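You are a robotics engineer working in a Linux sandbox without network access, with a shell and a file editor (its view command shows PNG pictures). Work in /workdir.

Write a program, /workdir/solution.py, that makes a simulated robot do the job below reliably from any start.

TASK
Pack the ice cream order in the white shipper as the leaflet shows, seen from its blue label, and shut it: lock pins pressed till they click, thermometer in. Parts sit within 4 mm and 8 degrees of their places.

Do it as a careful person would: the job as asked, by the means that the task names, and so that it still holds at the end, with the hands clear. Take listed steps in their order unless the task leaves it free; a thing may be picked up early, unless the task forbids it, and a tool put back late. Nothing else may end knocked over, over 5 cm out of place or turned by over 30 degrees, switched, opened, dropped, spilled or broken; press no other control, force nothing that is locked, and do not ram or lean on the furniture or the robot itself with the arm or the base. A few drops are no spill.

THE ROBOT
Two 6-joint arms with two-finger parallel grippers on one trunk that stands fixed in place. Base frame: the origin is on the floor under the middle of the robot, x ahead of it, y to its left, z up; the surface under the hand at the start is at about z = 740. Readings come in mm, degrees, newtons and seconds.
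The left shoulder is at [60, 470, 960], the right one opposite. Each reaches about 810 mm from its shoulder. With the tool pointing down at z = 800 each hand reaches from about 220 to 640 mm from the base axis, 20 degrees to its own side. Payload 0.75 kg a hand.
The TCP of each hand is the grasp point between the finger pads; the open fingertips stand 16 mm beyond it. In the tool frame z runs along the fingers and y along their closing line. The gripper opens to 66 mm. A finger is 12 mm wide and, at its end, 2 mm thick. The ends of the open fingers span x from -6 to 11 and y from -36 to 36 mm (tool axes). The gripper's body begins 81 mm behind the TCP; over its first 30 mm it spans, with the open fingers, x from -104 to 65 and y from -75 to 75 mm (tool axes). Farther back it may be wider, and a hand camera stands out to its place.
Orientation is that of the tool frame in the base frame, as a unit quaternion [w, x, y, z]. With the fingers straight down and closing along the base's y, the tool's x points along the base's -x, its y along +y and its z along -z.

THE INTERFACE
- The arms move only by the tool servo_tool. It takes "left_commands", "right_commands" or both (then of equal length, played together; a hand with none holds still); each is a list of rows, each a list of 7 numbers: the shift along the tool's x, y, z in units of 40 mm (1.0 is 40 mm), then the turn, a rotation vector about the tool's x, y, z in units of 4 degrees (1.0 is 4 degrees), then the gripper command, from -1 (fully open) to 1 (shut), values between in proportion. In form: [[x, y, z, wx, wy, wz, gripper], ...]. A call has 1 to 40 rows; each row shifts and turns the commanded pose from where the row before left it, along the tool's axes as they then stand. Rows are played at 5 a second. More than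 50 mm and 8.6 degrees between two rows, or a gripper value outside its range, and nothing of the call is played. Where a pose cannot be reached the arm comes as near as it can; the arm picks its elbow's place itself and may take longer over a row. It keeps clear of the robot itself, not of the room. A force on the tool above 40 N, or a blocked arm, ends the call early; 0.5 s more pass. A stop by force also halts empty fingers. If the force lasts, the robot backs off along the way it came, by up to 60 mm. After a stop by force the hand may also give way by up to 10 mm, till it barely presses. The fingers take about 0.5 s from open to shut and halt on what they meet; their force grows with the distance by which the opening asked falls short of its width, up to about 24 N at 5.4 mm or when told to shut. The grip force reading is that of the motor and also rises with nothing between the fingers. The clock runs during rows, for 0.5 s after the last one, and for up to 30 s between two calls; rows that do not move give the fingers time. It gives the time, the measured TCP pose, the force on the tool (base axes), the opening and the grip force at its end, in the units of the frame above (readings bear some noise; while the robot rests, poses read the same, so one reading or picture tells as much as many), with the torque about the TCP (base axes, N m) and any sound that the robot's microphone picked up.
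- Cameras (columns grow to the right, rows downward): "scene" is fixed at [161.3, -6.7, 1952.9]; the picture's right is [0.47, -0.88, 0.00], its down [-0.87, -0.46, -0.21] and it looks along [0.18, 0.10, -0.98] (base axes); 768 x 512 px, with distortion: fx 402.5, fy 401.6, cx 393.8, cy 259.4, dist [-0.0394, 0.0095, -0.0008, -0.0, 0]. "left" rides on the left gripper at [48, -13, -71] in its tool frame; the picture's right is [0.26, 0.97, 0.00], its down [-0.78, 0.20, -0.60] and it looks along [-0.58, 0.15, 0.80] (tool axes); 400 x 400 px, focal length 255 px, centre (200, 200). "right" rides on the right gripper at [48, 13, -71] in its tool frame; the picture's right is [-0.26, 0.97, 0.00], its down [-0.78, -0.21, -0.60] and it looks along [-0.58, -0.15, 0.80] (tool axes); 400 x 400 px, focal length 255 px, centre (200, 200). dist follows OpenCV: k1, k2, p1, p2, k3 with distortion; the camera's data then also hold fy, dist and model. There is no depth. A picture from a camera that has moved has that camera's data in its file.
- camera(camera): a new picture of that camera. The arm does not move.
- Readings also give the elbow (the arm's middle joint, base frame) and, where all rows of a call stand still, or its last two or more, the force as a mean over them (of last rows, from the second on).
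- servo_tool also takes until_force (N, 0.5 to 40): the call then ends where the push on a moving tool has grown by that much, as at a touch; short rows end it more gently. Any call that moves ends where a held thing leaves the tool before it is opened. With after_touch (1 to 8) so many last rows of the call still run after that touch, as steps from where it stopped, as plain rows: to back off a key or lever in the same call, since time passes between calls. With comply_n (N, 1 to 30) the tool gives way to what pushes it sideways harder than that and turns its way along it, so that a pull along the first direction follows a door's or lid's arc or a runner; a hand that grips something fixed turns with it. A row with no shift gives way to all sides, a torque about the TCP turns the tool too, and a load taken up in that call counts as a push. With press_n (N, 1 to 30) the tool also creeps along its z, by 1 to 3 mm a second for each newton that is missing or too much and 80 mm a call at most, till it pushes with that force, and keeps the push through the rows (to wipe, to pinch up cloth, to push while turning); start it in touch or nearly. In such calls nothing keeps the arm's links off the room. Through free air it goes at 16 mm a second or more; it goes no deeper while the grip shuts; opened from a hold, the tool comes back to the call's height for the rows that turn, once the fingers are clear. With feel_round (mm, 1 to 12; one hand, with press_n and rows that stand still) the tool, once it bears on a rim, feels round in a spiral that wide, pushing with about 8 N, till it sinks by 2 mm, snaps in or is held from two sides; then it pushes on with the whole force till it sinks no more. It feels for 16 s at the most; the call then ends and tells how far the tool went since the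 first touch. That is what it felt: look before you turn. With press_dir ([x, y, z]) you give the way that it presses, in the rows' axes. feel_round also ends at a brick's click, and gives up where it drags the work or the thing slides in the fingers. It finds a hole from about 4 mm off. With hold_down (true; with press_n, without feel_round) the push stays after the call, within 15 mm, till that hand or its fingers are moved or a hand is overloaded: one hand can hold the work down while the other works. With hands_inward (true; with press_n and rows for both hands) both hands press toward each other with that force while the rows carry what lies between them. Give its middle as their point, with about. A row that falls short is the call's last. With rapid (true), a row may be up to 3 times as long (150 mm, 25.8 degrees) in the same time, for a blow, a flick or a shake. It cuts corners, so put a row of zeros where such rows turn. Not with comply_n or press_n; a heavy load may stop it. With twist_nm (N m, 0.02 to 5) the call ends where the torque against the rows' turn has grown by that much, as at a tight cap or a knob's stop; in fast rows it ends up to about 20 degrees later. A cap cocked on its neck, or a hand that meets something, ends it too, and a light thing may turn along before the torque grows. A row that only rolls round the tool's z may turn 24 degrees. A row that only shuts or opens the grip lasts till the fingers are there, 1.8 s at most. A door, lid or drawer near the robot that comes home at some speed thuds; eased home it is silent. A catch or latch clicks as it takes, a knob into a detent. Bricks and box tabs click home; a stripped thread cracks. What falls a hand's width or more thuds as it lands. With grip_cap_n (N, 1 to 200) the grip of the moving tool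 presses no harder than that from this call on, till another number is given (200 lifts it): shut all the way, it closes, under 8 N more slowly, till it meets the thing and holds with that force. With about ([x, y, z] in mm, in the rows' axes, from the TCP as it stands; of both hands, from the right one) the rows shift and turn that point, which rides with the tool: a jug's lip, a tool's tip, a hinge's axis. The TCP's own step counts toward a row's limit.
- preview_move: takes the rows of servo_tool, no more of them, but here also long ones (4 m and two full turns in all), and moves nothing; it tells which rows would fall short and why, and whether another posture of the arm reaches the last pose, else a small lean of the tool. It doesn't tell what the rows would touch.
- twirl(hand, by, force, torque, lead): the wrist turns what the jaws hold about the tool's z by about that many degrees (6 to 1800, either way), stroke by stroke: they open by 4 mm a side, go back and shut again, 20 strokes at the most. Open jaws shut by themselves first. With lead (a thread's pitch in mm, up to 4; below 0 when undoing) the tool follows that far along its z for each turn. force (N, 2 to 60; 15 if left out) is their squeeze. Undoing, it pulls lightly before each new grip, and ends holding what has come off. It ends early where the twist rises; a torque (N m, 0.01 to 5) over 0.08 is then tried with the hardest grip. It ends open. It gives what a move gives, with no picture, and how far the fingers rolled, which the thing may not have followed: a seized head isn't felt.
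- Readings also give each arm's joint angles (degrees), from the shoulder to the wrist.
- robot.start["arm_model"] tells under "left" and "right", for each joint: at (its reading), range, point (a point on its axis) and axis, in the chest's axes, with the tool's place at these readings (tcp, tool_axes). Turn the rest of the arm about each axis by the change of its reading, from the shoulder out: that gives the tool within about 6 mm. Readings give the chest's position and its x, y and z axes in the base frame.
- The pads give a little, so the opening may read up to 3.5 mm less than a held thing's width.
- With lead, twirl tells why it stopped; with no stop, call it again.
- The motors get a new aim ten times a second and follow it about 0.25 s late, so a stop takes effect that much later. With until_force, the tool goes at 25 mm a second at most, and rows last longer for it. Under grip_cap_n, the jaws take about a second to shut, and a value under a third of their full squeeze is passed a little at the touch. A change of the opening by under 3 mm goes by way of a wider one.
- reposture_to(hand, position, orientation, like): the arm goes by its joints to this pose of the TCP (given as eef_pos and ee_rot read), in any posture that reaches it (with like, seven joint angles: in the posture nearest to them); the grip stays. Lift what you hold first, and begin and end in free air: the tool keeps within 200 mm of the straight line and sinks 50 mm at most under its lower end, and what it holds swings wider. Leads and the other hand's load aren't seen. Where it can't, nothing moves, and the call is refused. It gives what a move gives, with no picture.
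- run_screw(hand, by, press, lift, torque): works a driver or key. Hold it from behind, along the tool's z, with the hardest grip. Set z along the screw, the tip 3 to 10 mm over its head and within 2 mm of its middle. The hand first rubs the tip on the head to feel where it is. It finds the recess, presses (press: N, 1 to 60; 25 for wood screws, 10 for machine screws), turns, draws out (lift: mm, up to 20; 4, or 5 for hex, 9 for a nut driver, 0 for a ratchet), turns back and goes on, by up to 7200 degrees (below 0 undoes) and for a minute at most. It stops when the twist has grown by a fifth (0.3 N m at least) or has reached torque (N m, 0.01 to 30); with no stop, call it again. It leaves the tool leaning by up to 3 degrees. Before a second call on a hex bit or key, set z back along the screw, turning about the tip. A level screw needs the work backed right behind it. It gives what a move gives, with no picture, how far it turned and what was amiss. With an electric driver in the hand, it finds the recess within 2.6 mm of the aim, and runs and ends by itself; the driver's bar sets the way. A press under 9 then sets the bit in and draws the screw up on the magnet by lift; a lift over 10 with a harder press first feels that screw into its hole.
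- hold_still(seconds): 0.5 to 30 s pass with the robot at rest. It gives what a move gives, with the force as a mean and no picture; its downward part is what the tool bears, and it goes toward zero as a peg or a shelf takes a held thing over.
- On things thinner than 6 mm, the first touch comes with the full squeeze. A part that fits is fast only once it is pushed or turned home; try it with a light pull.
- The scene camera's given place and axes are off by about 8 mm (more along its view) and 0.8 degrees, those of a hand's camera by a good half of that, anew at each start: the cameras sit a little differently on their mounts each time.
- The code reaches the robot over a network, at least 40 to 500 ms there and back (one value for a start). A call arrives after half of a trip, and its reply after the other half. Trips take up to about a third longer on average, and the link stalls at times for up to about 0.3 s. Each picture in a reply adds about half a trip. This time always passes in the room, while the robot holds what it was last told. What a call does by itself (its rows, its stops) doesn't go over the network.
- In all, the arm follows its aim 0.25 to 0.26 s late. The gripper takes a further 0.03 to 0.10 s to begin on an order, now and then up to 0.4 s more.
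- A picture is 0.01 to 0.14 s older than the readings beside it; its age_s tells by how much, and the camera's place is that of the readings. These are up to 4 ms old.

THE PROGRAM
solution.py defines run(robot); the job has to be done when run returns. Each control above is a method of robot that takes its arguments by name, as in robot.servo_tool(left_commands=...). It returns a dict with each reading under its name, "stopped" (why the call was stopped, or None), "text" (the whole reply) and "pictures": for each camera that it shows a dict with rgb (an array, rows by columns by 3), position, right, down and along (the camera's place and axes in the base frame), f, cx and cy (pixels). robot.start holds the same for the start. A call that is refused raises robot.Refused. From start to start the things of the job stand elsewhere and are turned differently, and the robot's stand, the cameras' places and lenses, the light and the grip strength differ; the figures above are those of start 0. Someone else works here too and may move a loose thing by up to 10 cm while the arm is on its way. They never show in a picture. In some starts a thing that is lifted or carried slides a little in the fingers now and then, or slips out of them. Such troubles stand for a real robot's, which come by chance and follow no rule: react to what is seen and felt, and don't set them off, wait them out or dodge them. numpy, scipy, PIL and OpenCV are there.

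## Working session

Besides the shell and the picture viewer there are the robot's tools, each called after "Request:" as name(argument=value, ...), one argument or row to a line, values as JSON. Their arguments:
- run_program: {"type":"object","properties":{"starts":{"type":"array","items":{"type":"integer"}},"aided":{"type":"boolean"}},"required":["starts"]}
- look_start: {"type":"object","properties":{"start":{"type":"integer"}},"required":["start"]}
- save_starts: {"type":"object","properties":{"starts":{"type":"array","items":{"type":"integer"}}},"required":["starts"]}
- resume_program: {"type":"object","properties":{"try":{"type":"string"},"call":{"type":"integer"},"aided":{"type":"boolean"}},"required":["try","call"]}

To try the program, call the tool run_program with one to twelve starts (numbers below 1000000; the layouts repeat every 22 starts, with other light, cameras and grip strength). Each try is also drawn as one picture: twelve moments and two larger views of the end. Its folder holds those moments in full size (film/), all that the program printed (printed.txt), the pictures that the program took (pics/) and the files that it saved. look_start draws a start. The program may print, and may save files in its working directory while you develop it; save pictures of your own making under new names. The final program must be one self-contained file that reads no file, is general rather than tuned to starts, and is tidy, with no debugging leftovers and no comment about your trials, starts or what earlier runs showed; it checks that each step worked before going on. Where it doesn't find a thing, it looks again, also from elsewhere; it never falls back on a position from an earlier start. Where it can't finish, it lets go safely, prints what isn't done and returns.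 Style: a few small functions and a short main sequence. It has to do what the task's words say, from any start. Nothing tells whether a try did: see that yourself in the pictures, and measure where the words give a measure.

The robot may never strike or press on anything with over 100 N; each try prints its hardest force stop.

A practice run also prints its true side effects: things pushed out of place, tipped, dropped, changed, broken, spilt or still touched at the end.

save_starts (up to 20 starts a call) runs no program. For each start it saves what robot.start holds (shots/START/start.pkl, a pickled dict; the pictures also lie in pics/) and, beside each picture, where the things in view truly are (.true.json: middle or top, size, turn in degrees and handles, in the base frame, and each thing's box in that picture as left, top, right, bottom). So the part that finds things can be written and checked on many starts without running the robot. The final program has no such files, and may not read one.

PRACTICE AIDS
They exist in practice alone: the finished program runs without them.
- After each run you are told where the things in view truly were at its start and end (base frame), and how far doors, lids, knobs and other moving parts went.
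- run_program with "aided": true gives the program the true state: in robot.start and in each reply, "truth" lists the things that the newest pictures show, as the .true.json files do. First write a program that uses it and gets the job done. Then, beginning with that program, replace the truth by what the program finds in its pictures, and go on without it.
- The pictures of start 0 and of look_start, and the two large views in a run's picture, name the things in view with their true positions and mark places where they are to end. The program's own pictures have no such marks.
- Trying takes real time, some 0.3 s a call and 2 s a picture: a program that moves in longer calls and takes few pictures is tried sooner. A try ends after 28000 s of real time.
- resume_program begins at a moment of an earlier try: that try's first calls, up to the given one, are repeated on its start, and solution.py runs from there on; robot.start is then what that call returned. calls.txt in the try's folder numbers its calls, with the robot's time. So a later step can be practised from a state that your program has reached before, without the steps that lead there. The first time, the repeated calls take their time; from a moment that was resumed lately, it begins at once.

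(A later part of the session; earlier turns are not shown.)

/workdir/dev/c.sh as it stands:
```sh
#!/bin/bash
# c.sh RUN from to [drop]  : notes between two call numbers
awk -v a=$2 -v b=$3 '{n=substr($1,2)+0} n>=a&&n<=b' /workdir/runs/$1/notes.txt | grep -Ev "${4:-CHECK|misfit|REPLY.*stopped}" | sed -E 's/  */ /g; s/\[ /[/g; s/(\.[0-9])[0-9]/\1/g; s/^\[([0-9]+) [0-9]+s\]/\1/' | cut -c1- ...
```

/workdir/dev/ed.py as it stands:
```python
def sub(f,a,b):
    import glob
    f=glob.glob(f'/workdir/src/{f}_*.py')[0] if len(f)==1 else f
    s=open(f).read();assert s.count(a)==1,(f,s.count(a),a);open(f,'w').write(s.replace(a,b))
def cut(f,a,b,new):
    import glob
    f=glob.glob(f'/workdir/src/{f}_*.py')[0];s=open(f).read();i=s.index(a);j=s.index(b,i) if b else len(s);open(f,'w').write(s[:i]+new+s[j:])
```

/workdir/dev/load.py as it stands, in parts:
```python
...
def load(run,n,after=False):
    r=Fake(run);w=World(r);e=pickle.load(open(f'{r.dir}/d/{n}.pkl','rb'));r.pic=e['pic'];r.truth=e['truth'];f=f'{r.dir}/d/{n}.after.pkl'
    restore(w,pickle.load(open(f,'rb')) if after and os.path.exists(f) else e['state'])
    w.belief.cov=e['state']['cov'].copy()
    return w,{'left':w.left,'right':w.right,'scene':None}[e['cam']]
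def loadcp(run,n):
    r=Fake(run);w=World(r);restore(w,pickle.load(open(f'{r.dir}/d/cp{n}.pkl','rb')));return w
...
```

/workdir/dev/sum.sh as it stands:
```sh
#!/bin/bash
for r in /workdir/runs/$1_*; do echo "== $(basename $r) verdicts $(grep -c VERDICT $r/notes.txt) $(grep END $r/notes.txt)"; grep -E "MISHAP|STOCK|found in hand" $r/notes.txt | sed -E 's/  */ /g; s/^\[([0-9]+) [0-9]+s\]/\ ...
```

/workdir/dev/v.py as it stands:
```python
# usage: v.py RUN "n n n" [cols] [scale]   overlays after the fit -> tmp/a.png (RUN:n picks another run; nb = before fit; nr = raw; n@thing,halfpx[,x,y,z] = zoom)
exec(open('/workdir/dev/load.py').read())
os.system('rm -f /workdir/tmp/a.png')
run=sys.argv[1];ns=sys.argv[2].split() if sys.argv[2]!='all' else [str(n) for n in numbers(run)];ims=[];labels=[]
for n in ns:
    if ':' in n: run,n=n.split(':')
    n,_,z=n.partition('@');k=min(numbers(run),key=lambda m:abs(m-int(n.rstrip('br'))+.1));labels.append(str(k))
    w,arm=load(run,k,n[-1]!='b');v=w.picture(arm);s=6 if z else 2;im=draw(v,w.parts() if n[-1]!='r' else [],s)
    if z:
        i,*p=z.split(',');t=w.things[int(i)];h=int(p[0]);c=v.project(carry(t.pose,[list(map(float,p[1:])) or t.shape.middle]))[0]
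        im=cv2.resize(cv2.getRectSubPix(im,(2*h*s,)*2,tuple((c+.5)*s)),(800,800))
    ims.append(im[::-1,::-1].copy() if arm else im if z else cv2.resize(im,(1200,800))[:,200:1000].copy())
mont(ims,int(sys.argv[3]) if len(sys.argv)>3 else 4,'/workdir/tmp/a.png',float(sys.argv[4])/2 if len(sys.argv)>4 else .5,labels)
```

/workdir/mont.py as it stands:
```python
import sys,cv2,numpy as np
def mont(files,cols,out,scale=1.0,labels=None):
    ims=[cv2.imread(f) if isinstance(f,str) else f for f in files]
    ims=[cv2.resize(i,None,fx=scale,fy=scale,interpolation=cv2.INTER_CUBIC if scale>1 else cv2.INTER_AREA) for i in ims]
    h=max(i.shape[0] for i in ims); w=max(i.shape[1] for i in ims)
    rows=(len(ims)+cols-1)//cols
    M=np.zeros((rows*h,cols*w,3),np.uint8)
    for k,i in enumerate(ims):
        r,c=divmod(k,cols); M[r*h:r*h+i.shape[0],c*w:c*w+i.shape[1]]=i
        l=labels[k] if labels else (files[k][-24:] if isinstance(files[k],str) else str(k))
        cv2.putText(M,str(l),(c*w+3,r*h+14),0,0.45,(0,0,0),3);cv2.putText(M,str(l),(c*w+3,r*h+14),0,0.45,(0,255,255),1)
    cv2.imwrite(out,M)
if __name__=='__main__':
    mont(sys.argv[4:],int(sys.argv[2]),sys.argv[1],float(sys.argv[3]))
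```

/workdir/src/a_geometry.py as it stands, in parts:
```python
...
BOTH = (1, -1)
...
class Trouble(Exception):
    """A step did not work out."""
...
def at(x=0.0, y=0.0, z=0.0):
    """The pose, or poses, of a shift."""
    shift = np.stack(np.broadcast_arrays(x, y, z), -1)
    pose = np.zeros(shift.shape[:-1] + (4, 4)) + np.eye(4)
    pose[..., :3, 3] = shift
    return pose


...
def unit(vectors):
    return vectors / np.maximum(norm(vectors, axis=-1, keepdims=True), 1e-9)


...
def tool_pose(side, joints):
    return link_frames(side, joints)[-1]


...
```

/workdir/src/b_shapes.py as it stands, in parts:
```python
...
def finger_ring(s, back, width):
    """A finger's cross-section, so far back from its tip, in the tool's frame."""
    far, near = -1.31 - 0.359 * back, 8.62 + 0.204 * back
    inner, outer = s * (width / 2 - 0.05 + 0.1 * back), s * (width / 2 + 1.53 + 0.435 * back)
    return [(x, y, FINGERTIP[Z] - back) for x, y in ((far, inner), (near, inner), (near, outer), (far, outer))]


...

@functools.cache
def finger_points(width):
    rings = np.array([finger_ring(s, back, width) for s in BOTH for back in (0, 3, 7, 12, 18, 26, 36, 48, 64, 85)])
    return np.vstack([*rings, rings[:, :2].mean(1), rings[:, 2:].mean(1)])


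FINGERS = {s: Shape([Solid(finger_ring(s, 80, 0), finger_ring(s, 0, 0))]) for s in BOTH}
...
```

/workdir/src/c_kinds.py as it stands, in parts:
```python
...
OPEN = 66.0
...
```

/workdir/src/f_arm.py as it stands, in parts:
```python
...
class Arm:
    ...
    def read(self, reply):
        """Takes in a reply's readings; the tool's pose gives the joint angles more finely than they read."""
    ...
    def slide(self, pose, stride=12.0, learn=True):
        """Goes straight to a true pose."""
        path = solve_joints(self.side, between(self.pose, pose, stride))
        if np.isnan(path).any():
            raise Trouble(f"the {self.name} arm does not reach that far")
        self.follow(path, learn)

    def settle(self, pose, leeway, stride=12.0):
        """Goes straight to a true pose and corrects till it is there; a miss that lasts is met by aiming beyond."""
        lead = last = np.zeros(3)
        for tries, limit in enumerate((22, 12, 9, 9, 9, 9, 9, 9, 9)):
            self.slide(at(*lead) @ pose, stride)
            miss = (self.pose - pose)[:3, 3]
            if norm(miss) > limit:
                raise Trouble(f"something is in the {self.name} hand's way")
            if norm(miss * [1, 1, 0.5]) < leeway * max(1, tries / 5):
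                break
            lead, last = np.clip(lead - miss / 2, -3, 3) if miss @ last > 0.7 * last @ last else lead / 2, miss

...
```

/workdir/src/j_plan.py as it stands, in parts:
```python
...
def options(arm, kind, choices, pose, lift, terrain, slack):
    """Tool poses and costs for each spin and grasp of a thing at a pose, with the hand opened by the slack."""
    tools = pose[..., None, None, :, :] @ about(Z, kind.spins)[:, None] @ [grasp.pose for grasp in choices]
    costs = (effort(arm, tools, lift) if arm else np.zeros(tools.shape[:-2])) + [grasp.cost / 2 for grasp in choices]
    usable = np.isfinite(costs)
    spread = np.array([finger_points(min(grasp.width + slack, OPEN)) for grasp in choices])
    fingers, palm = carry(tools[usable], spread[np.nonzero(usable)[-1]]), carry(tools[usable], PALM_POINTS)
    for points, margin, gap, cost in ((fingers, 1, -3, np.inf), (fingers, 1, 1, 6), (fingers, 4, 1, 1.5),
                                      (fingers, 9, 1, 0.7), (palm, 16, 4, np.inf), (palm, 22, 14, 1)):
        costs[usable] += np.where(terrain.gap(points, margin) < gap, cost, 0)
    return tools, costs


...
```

```bash
cd /workdir && dev/sum.sh 029 | head -70; grep -l leant runs/029*/notes.txt
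```

```text
== 029_start51 verdicts 17 [850 1737s] END real 1930 cpu 150
250 MISHAP the strawberry cup has moved
251 STOCK strawberry cup False 2
395 MISHAP the right arm  10 (right hand): the held thing left the tool
400 STOCK chocolate cup False 0
== 029_start52 verdicts 17 [916 1781s] END real 2024 cpu 168
== 029_start53 verdicts 17 [950 1721s] END real 2015 cpu 166
729 MISHAP something is in the left hand's way
== 029_start54 verdicts 17 [1079 1919s] END real 2187 cpu 178
59 STOCK strawberry cup True 2
262 STOCK short divider True 2
407 MISHAP something is in the left hand's way
== 029_start57 verdicts 17 [959 1974s] END real 2155 cpu 162
== 029_start58 verdicts 17 [974 1974s] END real 2196 cpu 169
== 029_start65 verdicts 17 [957 2146s] END real 2282 cpu 169
193 STOCK short divider True 2
278 MISHAP the right arm  18 (right hand): the held thing left the tool
283 STOCK pistachio cup False 0
347 MISHAP the left arm  7 (left hand): the held thing left the tool
352 STOCK chocolate cup False 0
== 029_start67 verdicts 8 [1575 4360s] END real 4574 cpu 675
177 STOCK short divider True 3
352 MISHAP the left arm  21 (left hand): the held thing left the tool
357 STOCK strawberry cup False 0
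490 MISHAP the strawberry cup does not go in
493 found in hand 0 [ -1.04 -0.35 -6.9 -4.22 -17.06 -0.74]
517 MISHAP the strawberry cup has swung in the fingers
642 MISHAP the strawberry cup does not go in
649 found in hand 0 [ 8.67 -2.06 -3.6 -4.97 -54.2 -2.5 ]
671 MISHAP the left arm  4 (left hand): the force on the tool passed its limit at 50 N (the readings are from 
675 MISHAP the strawberry cup is not in the hand
== 029_start71 verdicts 17 [996 2057s] END real 2306 cpu 174
223 MISHAP something is in the left hand's way
```

```bash
cd /workdir; dev/c.sh 029_start67 340 520 "CHECK|lower|look|wiggled|at grasp|gripped" 42 | cut -c1-140; dev/c.sh 029_start67 352 366 | grep look | cut -c1-170; python dev/v.py 029_start67 "357@0,90 359 361 365 367 420 493 494" 4 1 2>&1 | head -3
```

```text
340 misfit strawberry cup 346.3 0.6
340 plan strawberry cup left 1.9 start 0.3 2
350 stop seat 1.6 0
351 REPLY servo_tool {'stopped in row 21 (left hand)': 'the held thing left the tool; the commanded pose is now the measured one'}
352 MISHAP the left arm did not get there (stopped in row 21 (left hand): the held thing left the tool; the commanded pose is now the measur
357 STOCK strawberry cup False 0
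363 candidates strawberry cup (0.5, array([557., 145., 784.]), 1.0) (0.4, array([553., 142., 783.]), 0.1) (0.0, array([602., 281., 784.]), 1
365 misfit strawberry cup 125.3 0.8
365 plan strawberry cup left 3.0 start 1.1 2
373 stop seat 1.8 0
384 over [-0.2 0.6 0.6 0.1 -0.0 0.0] in hand [-1.7 -0.7 0.3 -0.3 -0.6 0.0] [23. 51. 48. -9. 79. 76.]
407 over [0.7 -0.4 0.9 -0.0 -0.1 -0.1] in hand [-5.9 -0.6 -1.9 -0.5 -0.6 0.0] [23. 50. 49. -9. 78. 76.]
430 over [0.7 -0.6 0.3 -0.2 -0. -0.1] in hand [-4.9 -0.6 -3.9 -1.0 0.7 0.0] [23. 50. 51. -10. 76. 77.]
452 over [-0.3 -0.6 -0.1 -0.2 -0.1 0.2] in hand [-8.2 -0.5 -0.9 -3.3 -3.3 -0.3] [22. 48. 53. -6. 74. 75.]
475 over [-0.5 -0.3 0.4 0.0 -0.0 -0.2] in hand [-6.2 -0.1 -4.5 -3.5 -8.6 -0.5] [20. 50. 49. -0. 77. 71.]
490 MISHAP the strawberry cup does not go in
491 stop seat 4.2 0
493 found in hand 0 [-1.0 -0.3 -6.9 -4.2 -17.0 -0.7]
498 over [0.6 0.5 -0.1 0.1 -0.0 0.0] in hand [-0.6 -0.4 -7.0 -4.4 -17.4 -0.7] [22. 46. 57. 2. 85. -18.]
517 MISHAP the strawberry cup has swung in the fingers
518 stop seat 7.6 0
357 look S dira2:81 brtr3:73 sh0:84 li1:89 icbr10:92 icbr8:95 icbr9:90 icbr7:86 picu15:84 chcu13:77 stcu12:82 th19:81 picu16:67 lodi4:57 shdi5:81 lopi17:42! lopi18:90 shd
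359 look L sh0:88 stcu11:54! shdi6:98 icbr7:98 lodi4:56 shdi5:85 icbr8:98 icbr9:100 chcu14:93 icbr10:100 brtr3:54! dira2:68 picu16:100
361 look L sh0:98 dira2:88 brtr3:76 lodi4:96 shdi6:80 shdi5:22! chcu14:82 picu16:89 stcu12:89 icbr7:93 icbr8:90 picu15:77 icbr9:83 icbr10:73 chcu13:80 lopi18:100
363 look L sh0:89 dira2:90 brtr3:78 lodi4:75 shdi6:100 chcu14:87 shdi5:92 icbr7:100 picu16:86 icbr8:100 icbr9:100 icbr10:98 stcu12:96 picu15:89 lopi18:100
365 look L sh0:89 picu16:100 stcu11:98 shdi5:26! chcu14:95 lodi4:96 icbr7:82 icbr8:95 icbr9:98 icbr10:97 brtr3:83 picu15:83 stcu12:92 dira2:66
```

View /workdir/tmp/a.png

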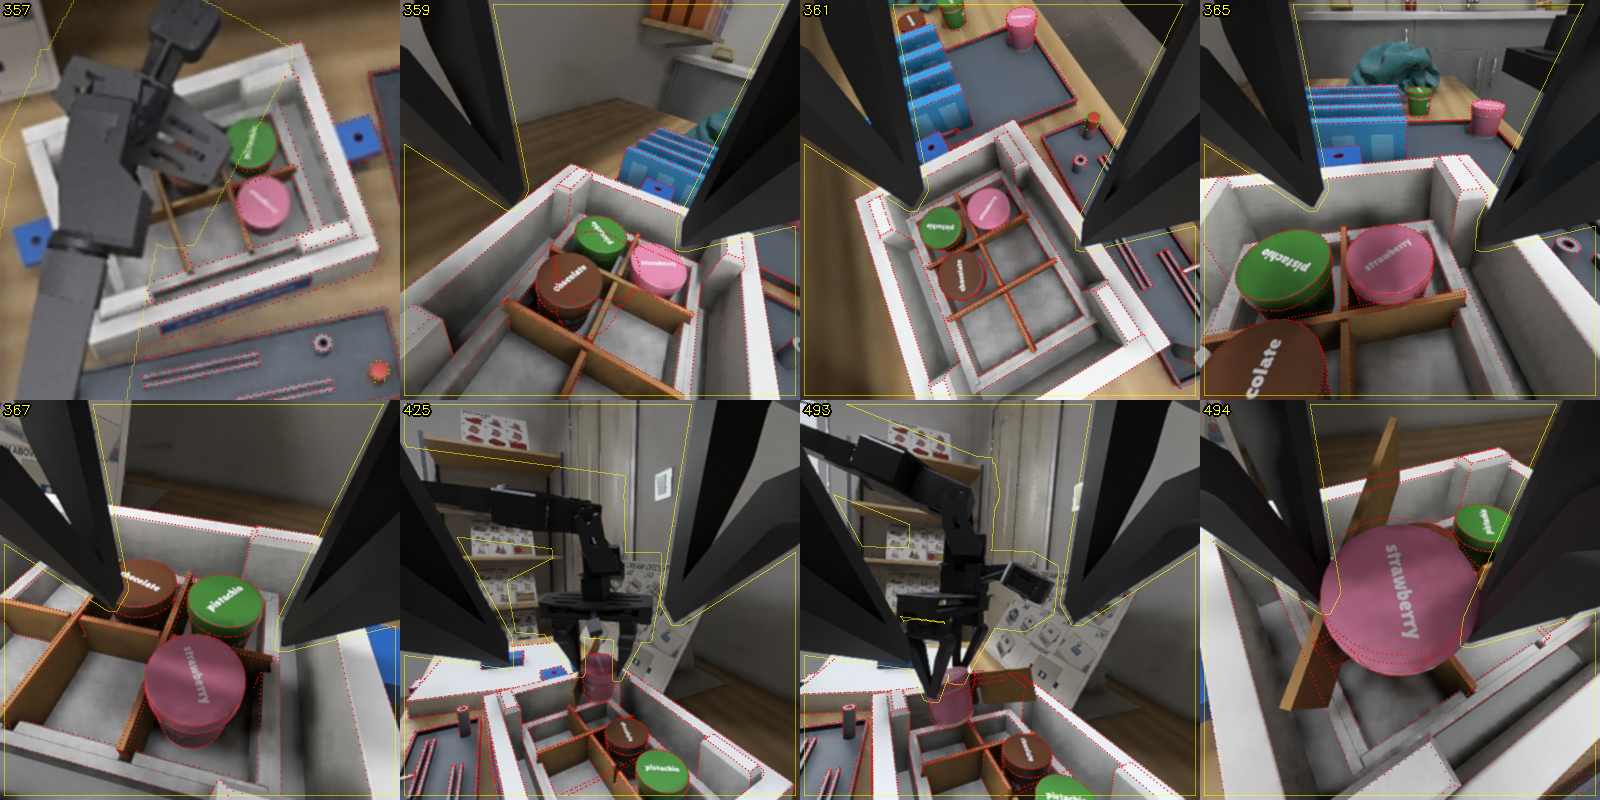

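```bash
cd /workdir && grep -h gripped runs/02[579]_*/notes.txt | awk '{print int($4*2)/2}' | sort -n | uniq -c | awk '{printf "%s:%s ",$2,$1}'; echo; dev/c.sh 029_start67 368 374 "CHECK|look"; dev/c.sh 029_start53 712 742 "CHECK|lower|look|misfit" 12; dev/c.sh 029_start54 390 422 "CHECK|lower|look|misfit" 12; dev/c.sh 029_start71 205 238 "CHECK|lower|look|misfit" 12; cat > tmp/m.py <<'E'
exec(open('/workdir/dev/load.py').read())
for r,n in (('029_start53',729),('029_start54',407),('029_start71',223)):
    w=loadcp(r,n);M=pickle.load(open(f'/workdir/runs/{r}/d/moves.pkl','rb'));k=min(range(len(M)),key=lambda i:norm(M[i][4]-w.left.angles));print(r,w.left.angles.round())
    for side,learn,start,goal,got,ways,lead,fr in M[k-5:k+1]: print('  want',(goal-start)[[0,1,2,4]].round(2),'did',(got-start)[[0,1,2,4]].round(2),'cmd',(goal-start+lead+ways*fr)[[0,1,2,4]].round(2),(tool_pose(side,got)-tool_pose(side,goal))[:3,3].round(1),tool_pose(side,goal)[:3,3].round(1))
E
python tmp/m.py
```

```text
0:1 2.5:44 3:22 4:2 17:20 17.5:153 18:40 18.5:7 35.5:3 36:27 36.5:1 43.5:30 52:26 52.5:185 53:2 54:1 
370 at grasp [-0.5 -0.4 0.0 0.2 -0.0 -0. ] [35. 54. 51. -7. 67. 42.]
372 gripped 54.2
373 stop seat 1.8 0
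712 over [0.9 0.3 -0.3 -0.1 0.1 -0.1] in hand [0.8 -0.0 0.6 0.1 -2.1 -0.4] [52. 25. 99. -2. 58. -36.]
719 plan ice brick left 3.0 start 1.1 1
729 MISHAP something is in the left hand's way
734 plan ice brick left 5.9 start 2.6 94
740 at grasp [-0.1 -0.4 -0.1 0.0 -0.0 0.0] [62. 57. 46. 17. 52. -36.]
742 gripped 17.7
390 over [-1.1 -1.1 0.3 0.0 0.0 0.0] in hand [-0.5 -0.1 -0.5 -0.3 -2.5 -0.0] [52. 37. 84. -1. 61. -8.]
396 plan pistachio cup left 2.7 start 0.4 1
407 MISHAP something is in the left hand's way
408 plan pistachio cup left 3.8 start 1.3 1
414 at grasp [-0.1 -0.5 0.4 -0.1 0.3 -0.0] [65. 57. 49. -8. 56. -157.]
416 gripped 52.5
417 stop seat 2.2 0
210 at grasp [-0.5 -0.2 -0.5 0.0 -0.0 0.0] [57. 49. 65. 3. 46. -7.]
212 gripped 52.6
213 stop seat 1.5 0
223 MISHAP something is in the left hand's way
224 stop seat 4.0 0
236 over [-0.3 -0.7 -1.2 -0.0 0.0 -0.2] in hand [-0.5 0.2 -0.4 0.7 -0. -0.1] [26. 57. 38. 20. 89. -104.]
029_start53 [ 61.  58.  46.  19.  54. -35.]
  want [ 0.71  6.78 -7.73  1.28] did [ 0.77  6.1  -5.93  0.57] cmd [ 0.99  6.63 -8.71  1.38] [-2.1  2.9 -3.1] [ 332.6 -134.2  862.7]
  want [-0.05  2.19  0.68 -3.2 ] did [ 0.02  1.79  2.68 -3.82] cmd [-0.04  2.34  1.29 -3.6 ] [-3.6  4.4 -7.5] [ 332.6 -133.8  834.8]
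  want [-0.09  0.42 -1.99  0.62] did [-0.07  0.42 -0.68  0.44] cmd [-0.11  0.77 -3.45  1.21] [-3.5  3.7 -8. ] [ 332.8 -133.6  834.5]
  want [-0.08  0.61 -3.1   1.32] did [-0.02  0.53 -2.13  1.16] cmd [-0.12  0.96 -4.87  2.  ] [-2.4  2.5 -5.2] [ 334.4 -135.5  837.5]
  want [-0.03 -0.24 -0.06 -0.42] did [ 0.01 -0.94  0.17 -0.38] cmd [ 0.04 -3.21 -2.07 -0.42] [-0.  -0.4  6.5] [ 333.6 -134.6  836. ]
  want [-0.02  0.56  0.22 -0.33] did [-0.    1.21  0.86 -0.13] cmd [ 0.05  1.12  0.02 -0.35] [ -2.7   4.  -11.9] [ 333.2 -134.1  835.2]
029_start54 [64. 59. 44. -3. 58.  4.]
  want [ 0.13  1.31  2.62 -3.88] did [ 0.06  0.99  2.73 -3.99] cmd [ 0.23  0.64  3.18 -5.05] [ 0.6 -0.5  3. ] [355.5 -99.7 802.6]
  want [ 0.11  0.36 -0.08  0.11] did [ 0.05  0.47 -0.7   0.62] cmd [ 0.25 -0.16  0.1  -0.37] [ 1.  -0.4  2. ] [355.  -99.7 802. ]
  want [ 0.06 -0.12  0.63 -0.52] did [ 0.3  -0.01  0.06 -0.64] cmd [ 0.23 -3.41  1.34 -1.79] [-1.5 -3.8  2.4] [355.  -99.7 802. ]
  want [-0.39 -0.44  1.47 -0.45] did [-0.4  -0.41  1.97 -0.91] cmd [-0.55 -3.78  2.46 -1.66] [-0.5  0.8 -2.9] [355.7 -97.9 800.7]
  want [ 0.09  0.13 -0.95  0.74] did [ 0.03  0.27 -1.27  1.14] cmd [ 0.15 -0.48 -0.48  0.19] [0.8 0.7 0. ] [355.3 -98.8 801.4]
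  want [ 0.1  -0.05  0.09 -0.26] did [ 0.08  0.02 -1.53  0.47] cmd [ 0.19 -3.46  0.95 -1.36] [ 1.9 -4.3  8.4] [355.1 -99.2 801.7]
029_start71 [ 28.  49.  50.   3.  59. -12.]
  want [-29.16   1.82 -15.19  13.75] did [-29.18   2.2  -16.    14.2 ] cmd [-29.31   1.34 -15.11  13.29] [ 1.1 -0.6  0.5] [612.8 166.1 880.9]
  want [ 45.75  51.9  -62.73 -31.26] did [ 45.7   52.28 -63.65 -30.42] cmd [ 45.83  51.42 -63.53 -31.38] [0.8 0.5 0.5] [486.   45.9 996. ]
  want [ 0.11  0.22  1.96 -1.94] did [ 0.02  0.02  1.89 -1.82] cmd [ 0.1  -0.45  2.35 -2.63] [1.  1.4 2.5] [612.3 166.6 869. ]
  want [ 0.12  0.39  1.17 -1.52] did [ 0.01  0.23  1.85 -1.87] cmd [ 0.16 -0.18  1.59 -2.27] [-0.9  1.5 -2. ] [611.9 166.8 861.7]
  want [ 0.13  0.14 -0.73  0.3 ] did [ 0.04  0.01 -0.11  0.09] cmd [ 0.23 -0.35 -1.23  0.39] [-1.1  1.5 -2.2] [612.1 166.4 862.3]
  want [ 0.14  0.31 -1.17  0.58] did [ 0.02  0.06 -2.32  1.4 ] cmd [ 0.28 -0.11 -1.98  0.78] [ 2.6 -0.7  9.1] [612.7 165.6 863.4]
```

```bash
cd /workdir && python - <<'E'
import sys; sys.path.insert(0,'dev')
from ed import *
cut('f','        for tries, limit in','            if norm(miss * [1','''        for tries in range(9):
            self.slide(at(*lead) @ pose, stride)
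            miss = (self.pose - pose)[:3, 3]
            if norm(miss) > 22 or min(norm(last), miss @ unit(last)) > 9:
                raise Trouble(f"something is in the {self.name} hand's way")
''')
sub('b','''@functools.cache
def finger_points(width):
    rings = np.array([finger_ring(s, back, width) for s in BOTH for back in (0, 3, 7, 12, 18, 26, 36, 48, 64, 85)])
    return np.vstack([*rings, rings[:, :2].mean(1), rings[:, 2:].mean(1)])''','''@functools.cache
def finger_points(width, shut=OPEN):
    """Points on the fingers, and on the way of their tips as they shut to a smaller width."""
    rings = np.array([finger_ring(s, back, width) for s in BOTH for back in (0, 3, 7, 12, 18, 26, 36, 48, 64, 85)]
                     + [finger_ring(s, 0, less) for s in BOTH for less in np.arange(shut, width, 8)])
    return np.vstack([*rings, rings[:, :2].mean(1), rings[:, 2:].mean(1)])''')
sub('j','finger_points(min(grasp.width + slack, OPEN))','finger_points(min(grasp.width + slack, OPEN), grasp.width)')
E
grep -E "CHECKPOINT" runs/029_start51/notes.txt | sed -E 's/ [0-9]+s\] CHECKPOINT//' | tr '\n' ' '; grep -E "stop \[" runs/029_start51/notes.txt | cut -c1-90 | tail -4
```

```text
[60 long divider [95 long divider [96 short divider [137 short divider [138 short divider [175 short divider [176 pistachio cup [210 pistachio cup [211 chocolate cup [243 chocolate cup [244 strawberry cup [250 mishap [259 strawberry cup [291 strawberry cup [292 pistachio cup [329 pistachio cup [330 strawberry cup [347 strawberry cup [383 strawberry cup [384 chocolate cup [395 mishap [402 chocolate cup [422 chocolate cup [458 chocolate cup [459 ice brick [501 ice brick [502 ice brick [520 ice brick [557 ice brick [558 ice brick [575 ice brick [616 ice brick [617 ice brick [634 ice brick [669 ice brick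 [674 lid [703 lid [704 lock pin [735 lock pin [752 lock pin [791 lock pin [810 thermometer [843 thermometer [413 888s] stop [338.43 -92.95 748.     0.     0.     0.  ] 6.76 6.41
[511 1075s] stop [328.43 -42.95 748.     0.     0.    90.  ] 5.36 4.27
[566 1186s] stop [328.43 -42.95 748.     0.     0.    90.  ] 5.19 4.74
[625 1302s] stop [438.43 -92.95 748.     0.     0.   120.  ] 9.52 9.13
```

```bash
cd /workdir && ls && wc -l src/*
```

```text
build.sh
dev
mont.py
old
pics
runs
shots
solution.py
src
start0
tmp
  126 src/a_geometry.py
  219 src/b_shapes.py
   80 src/c_kinds.py
   84 src/d_belief.py
  267 src/e_vision.py
  160 src/f_arm.py
  137 src/g_world.py
  145 src/h_moves.py
  210 src/i_find.py
  122 src/j_plan.py
  254 src/k_skills.py
  129 src/l_drag.py
  116 src/z_main.py
 2049 total
```

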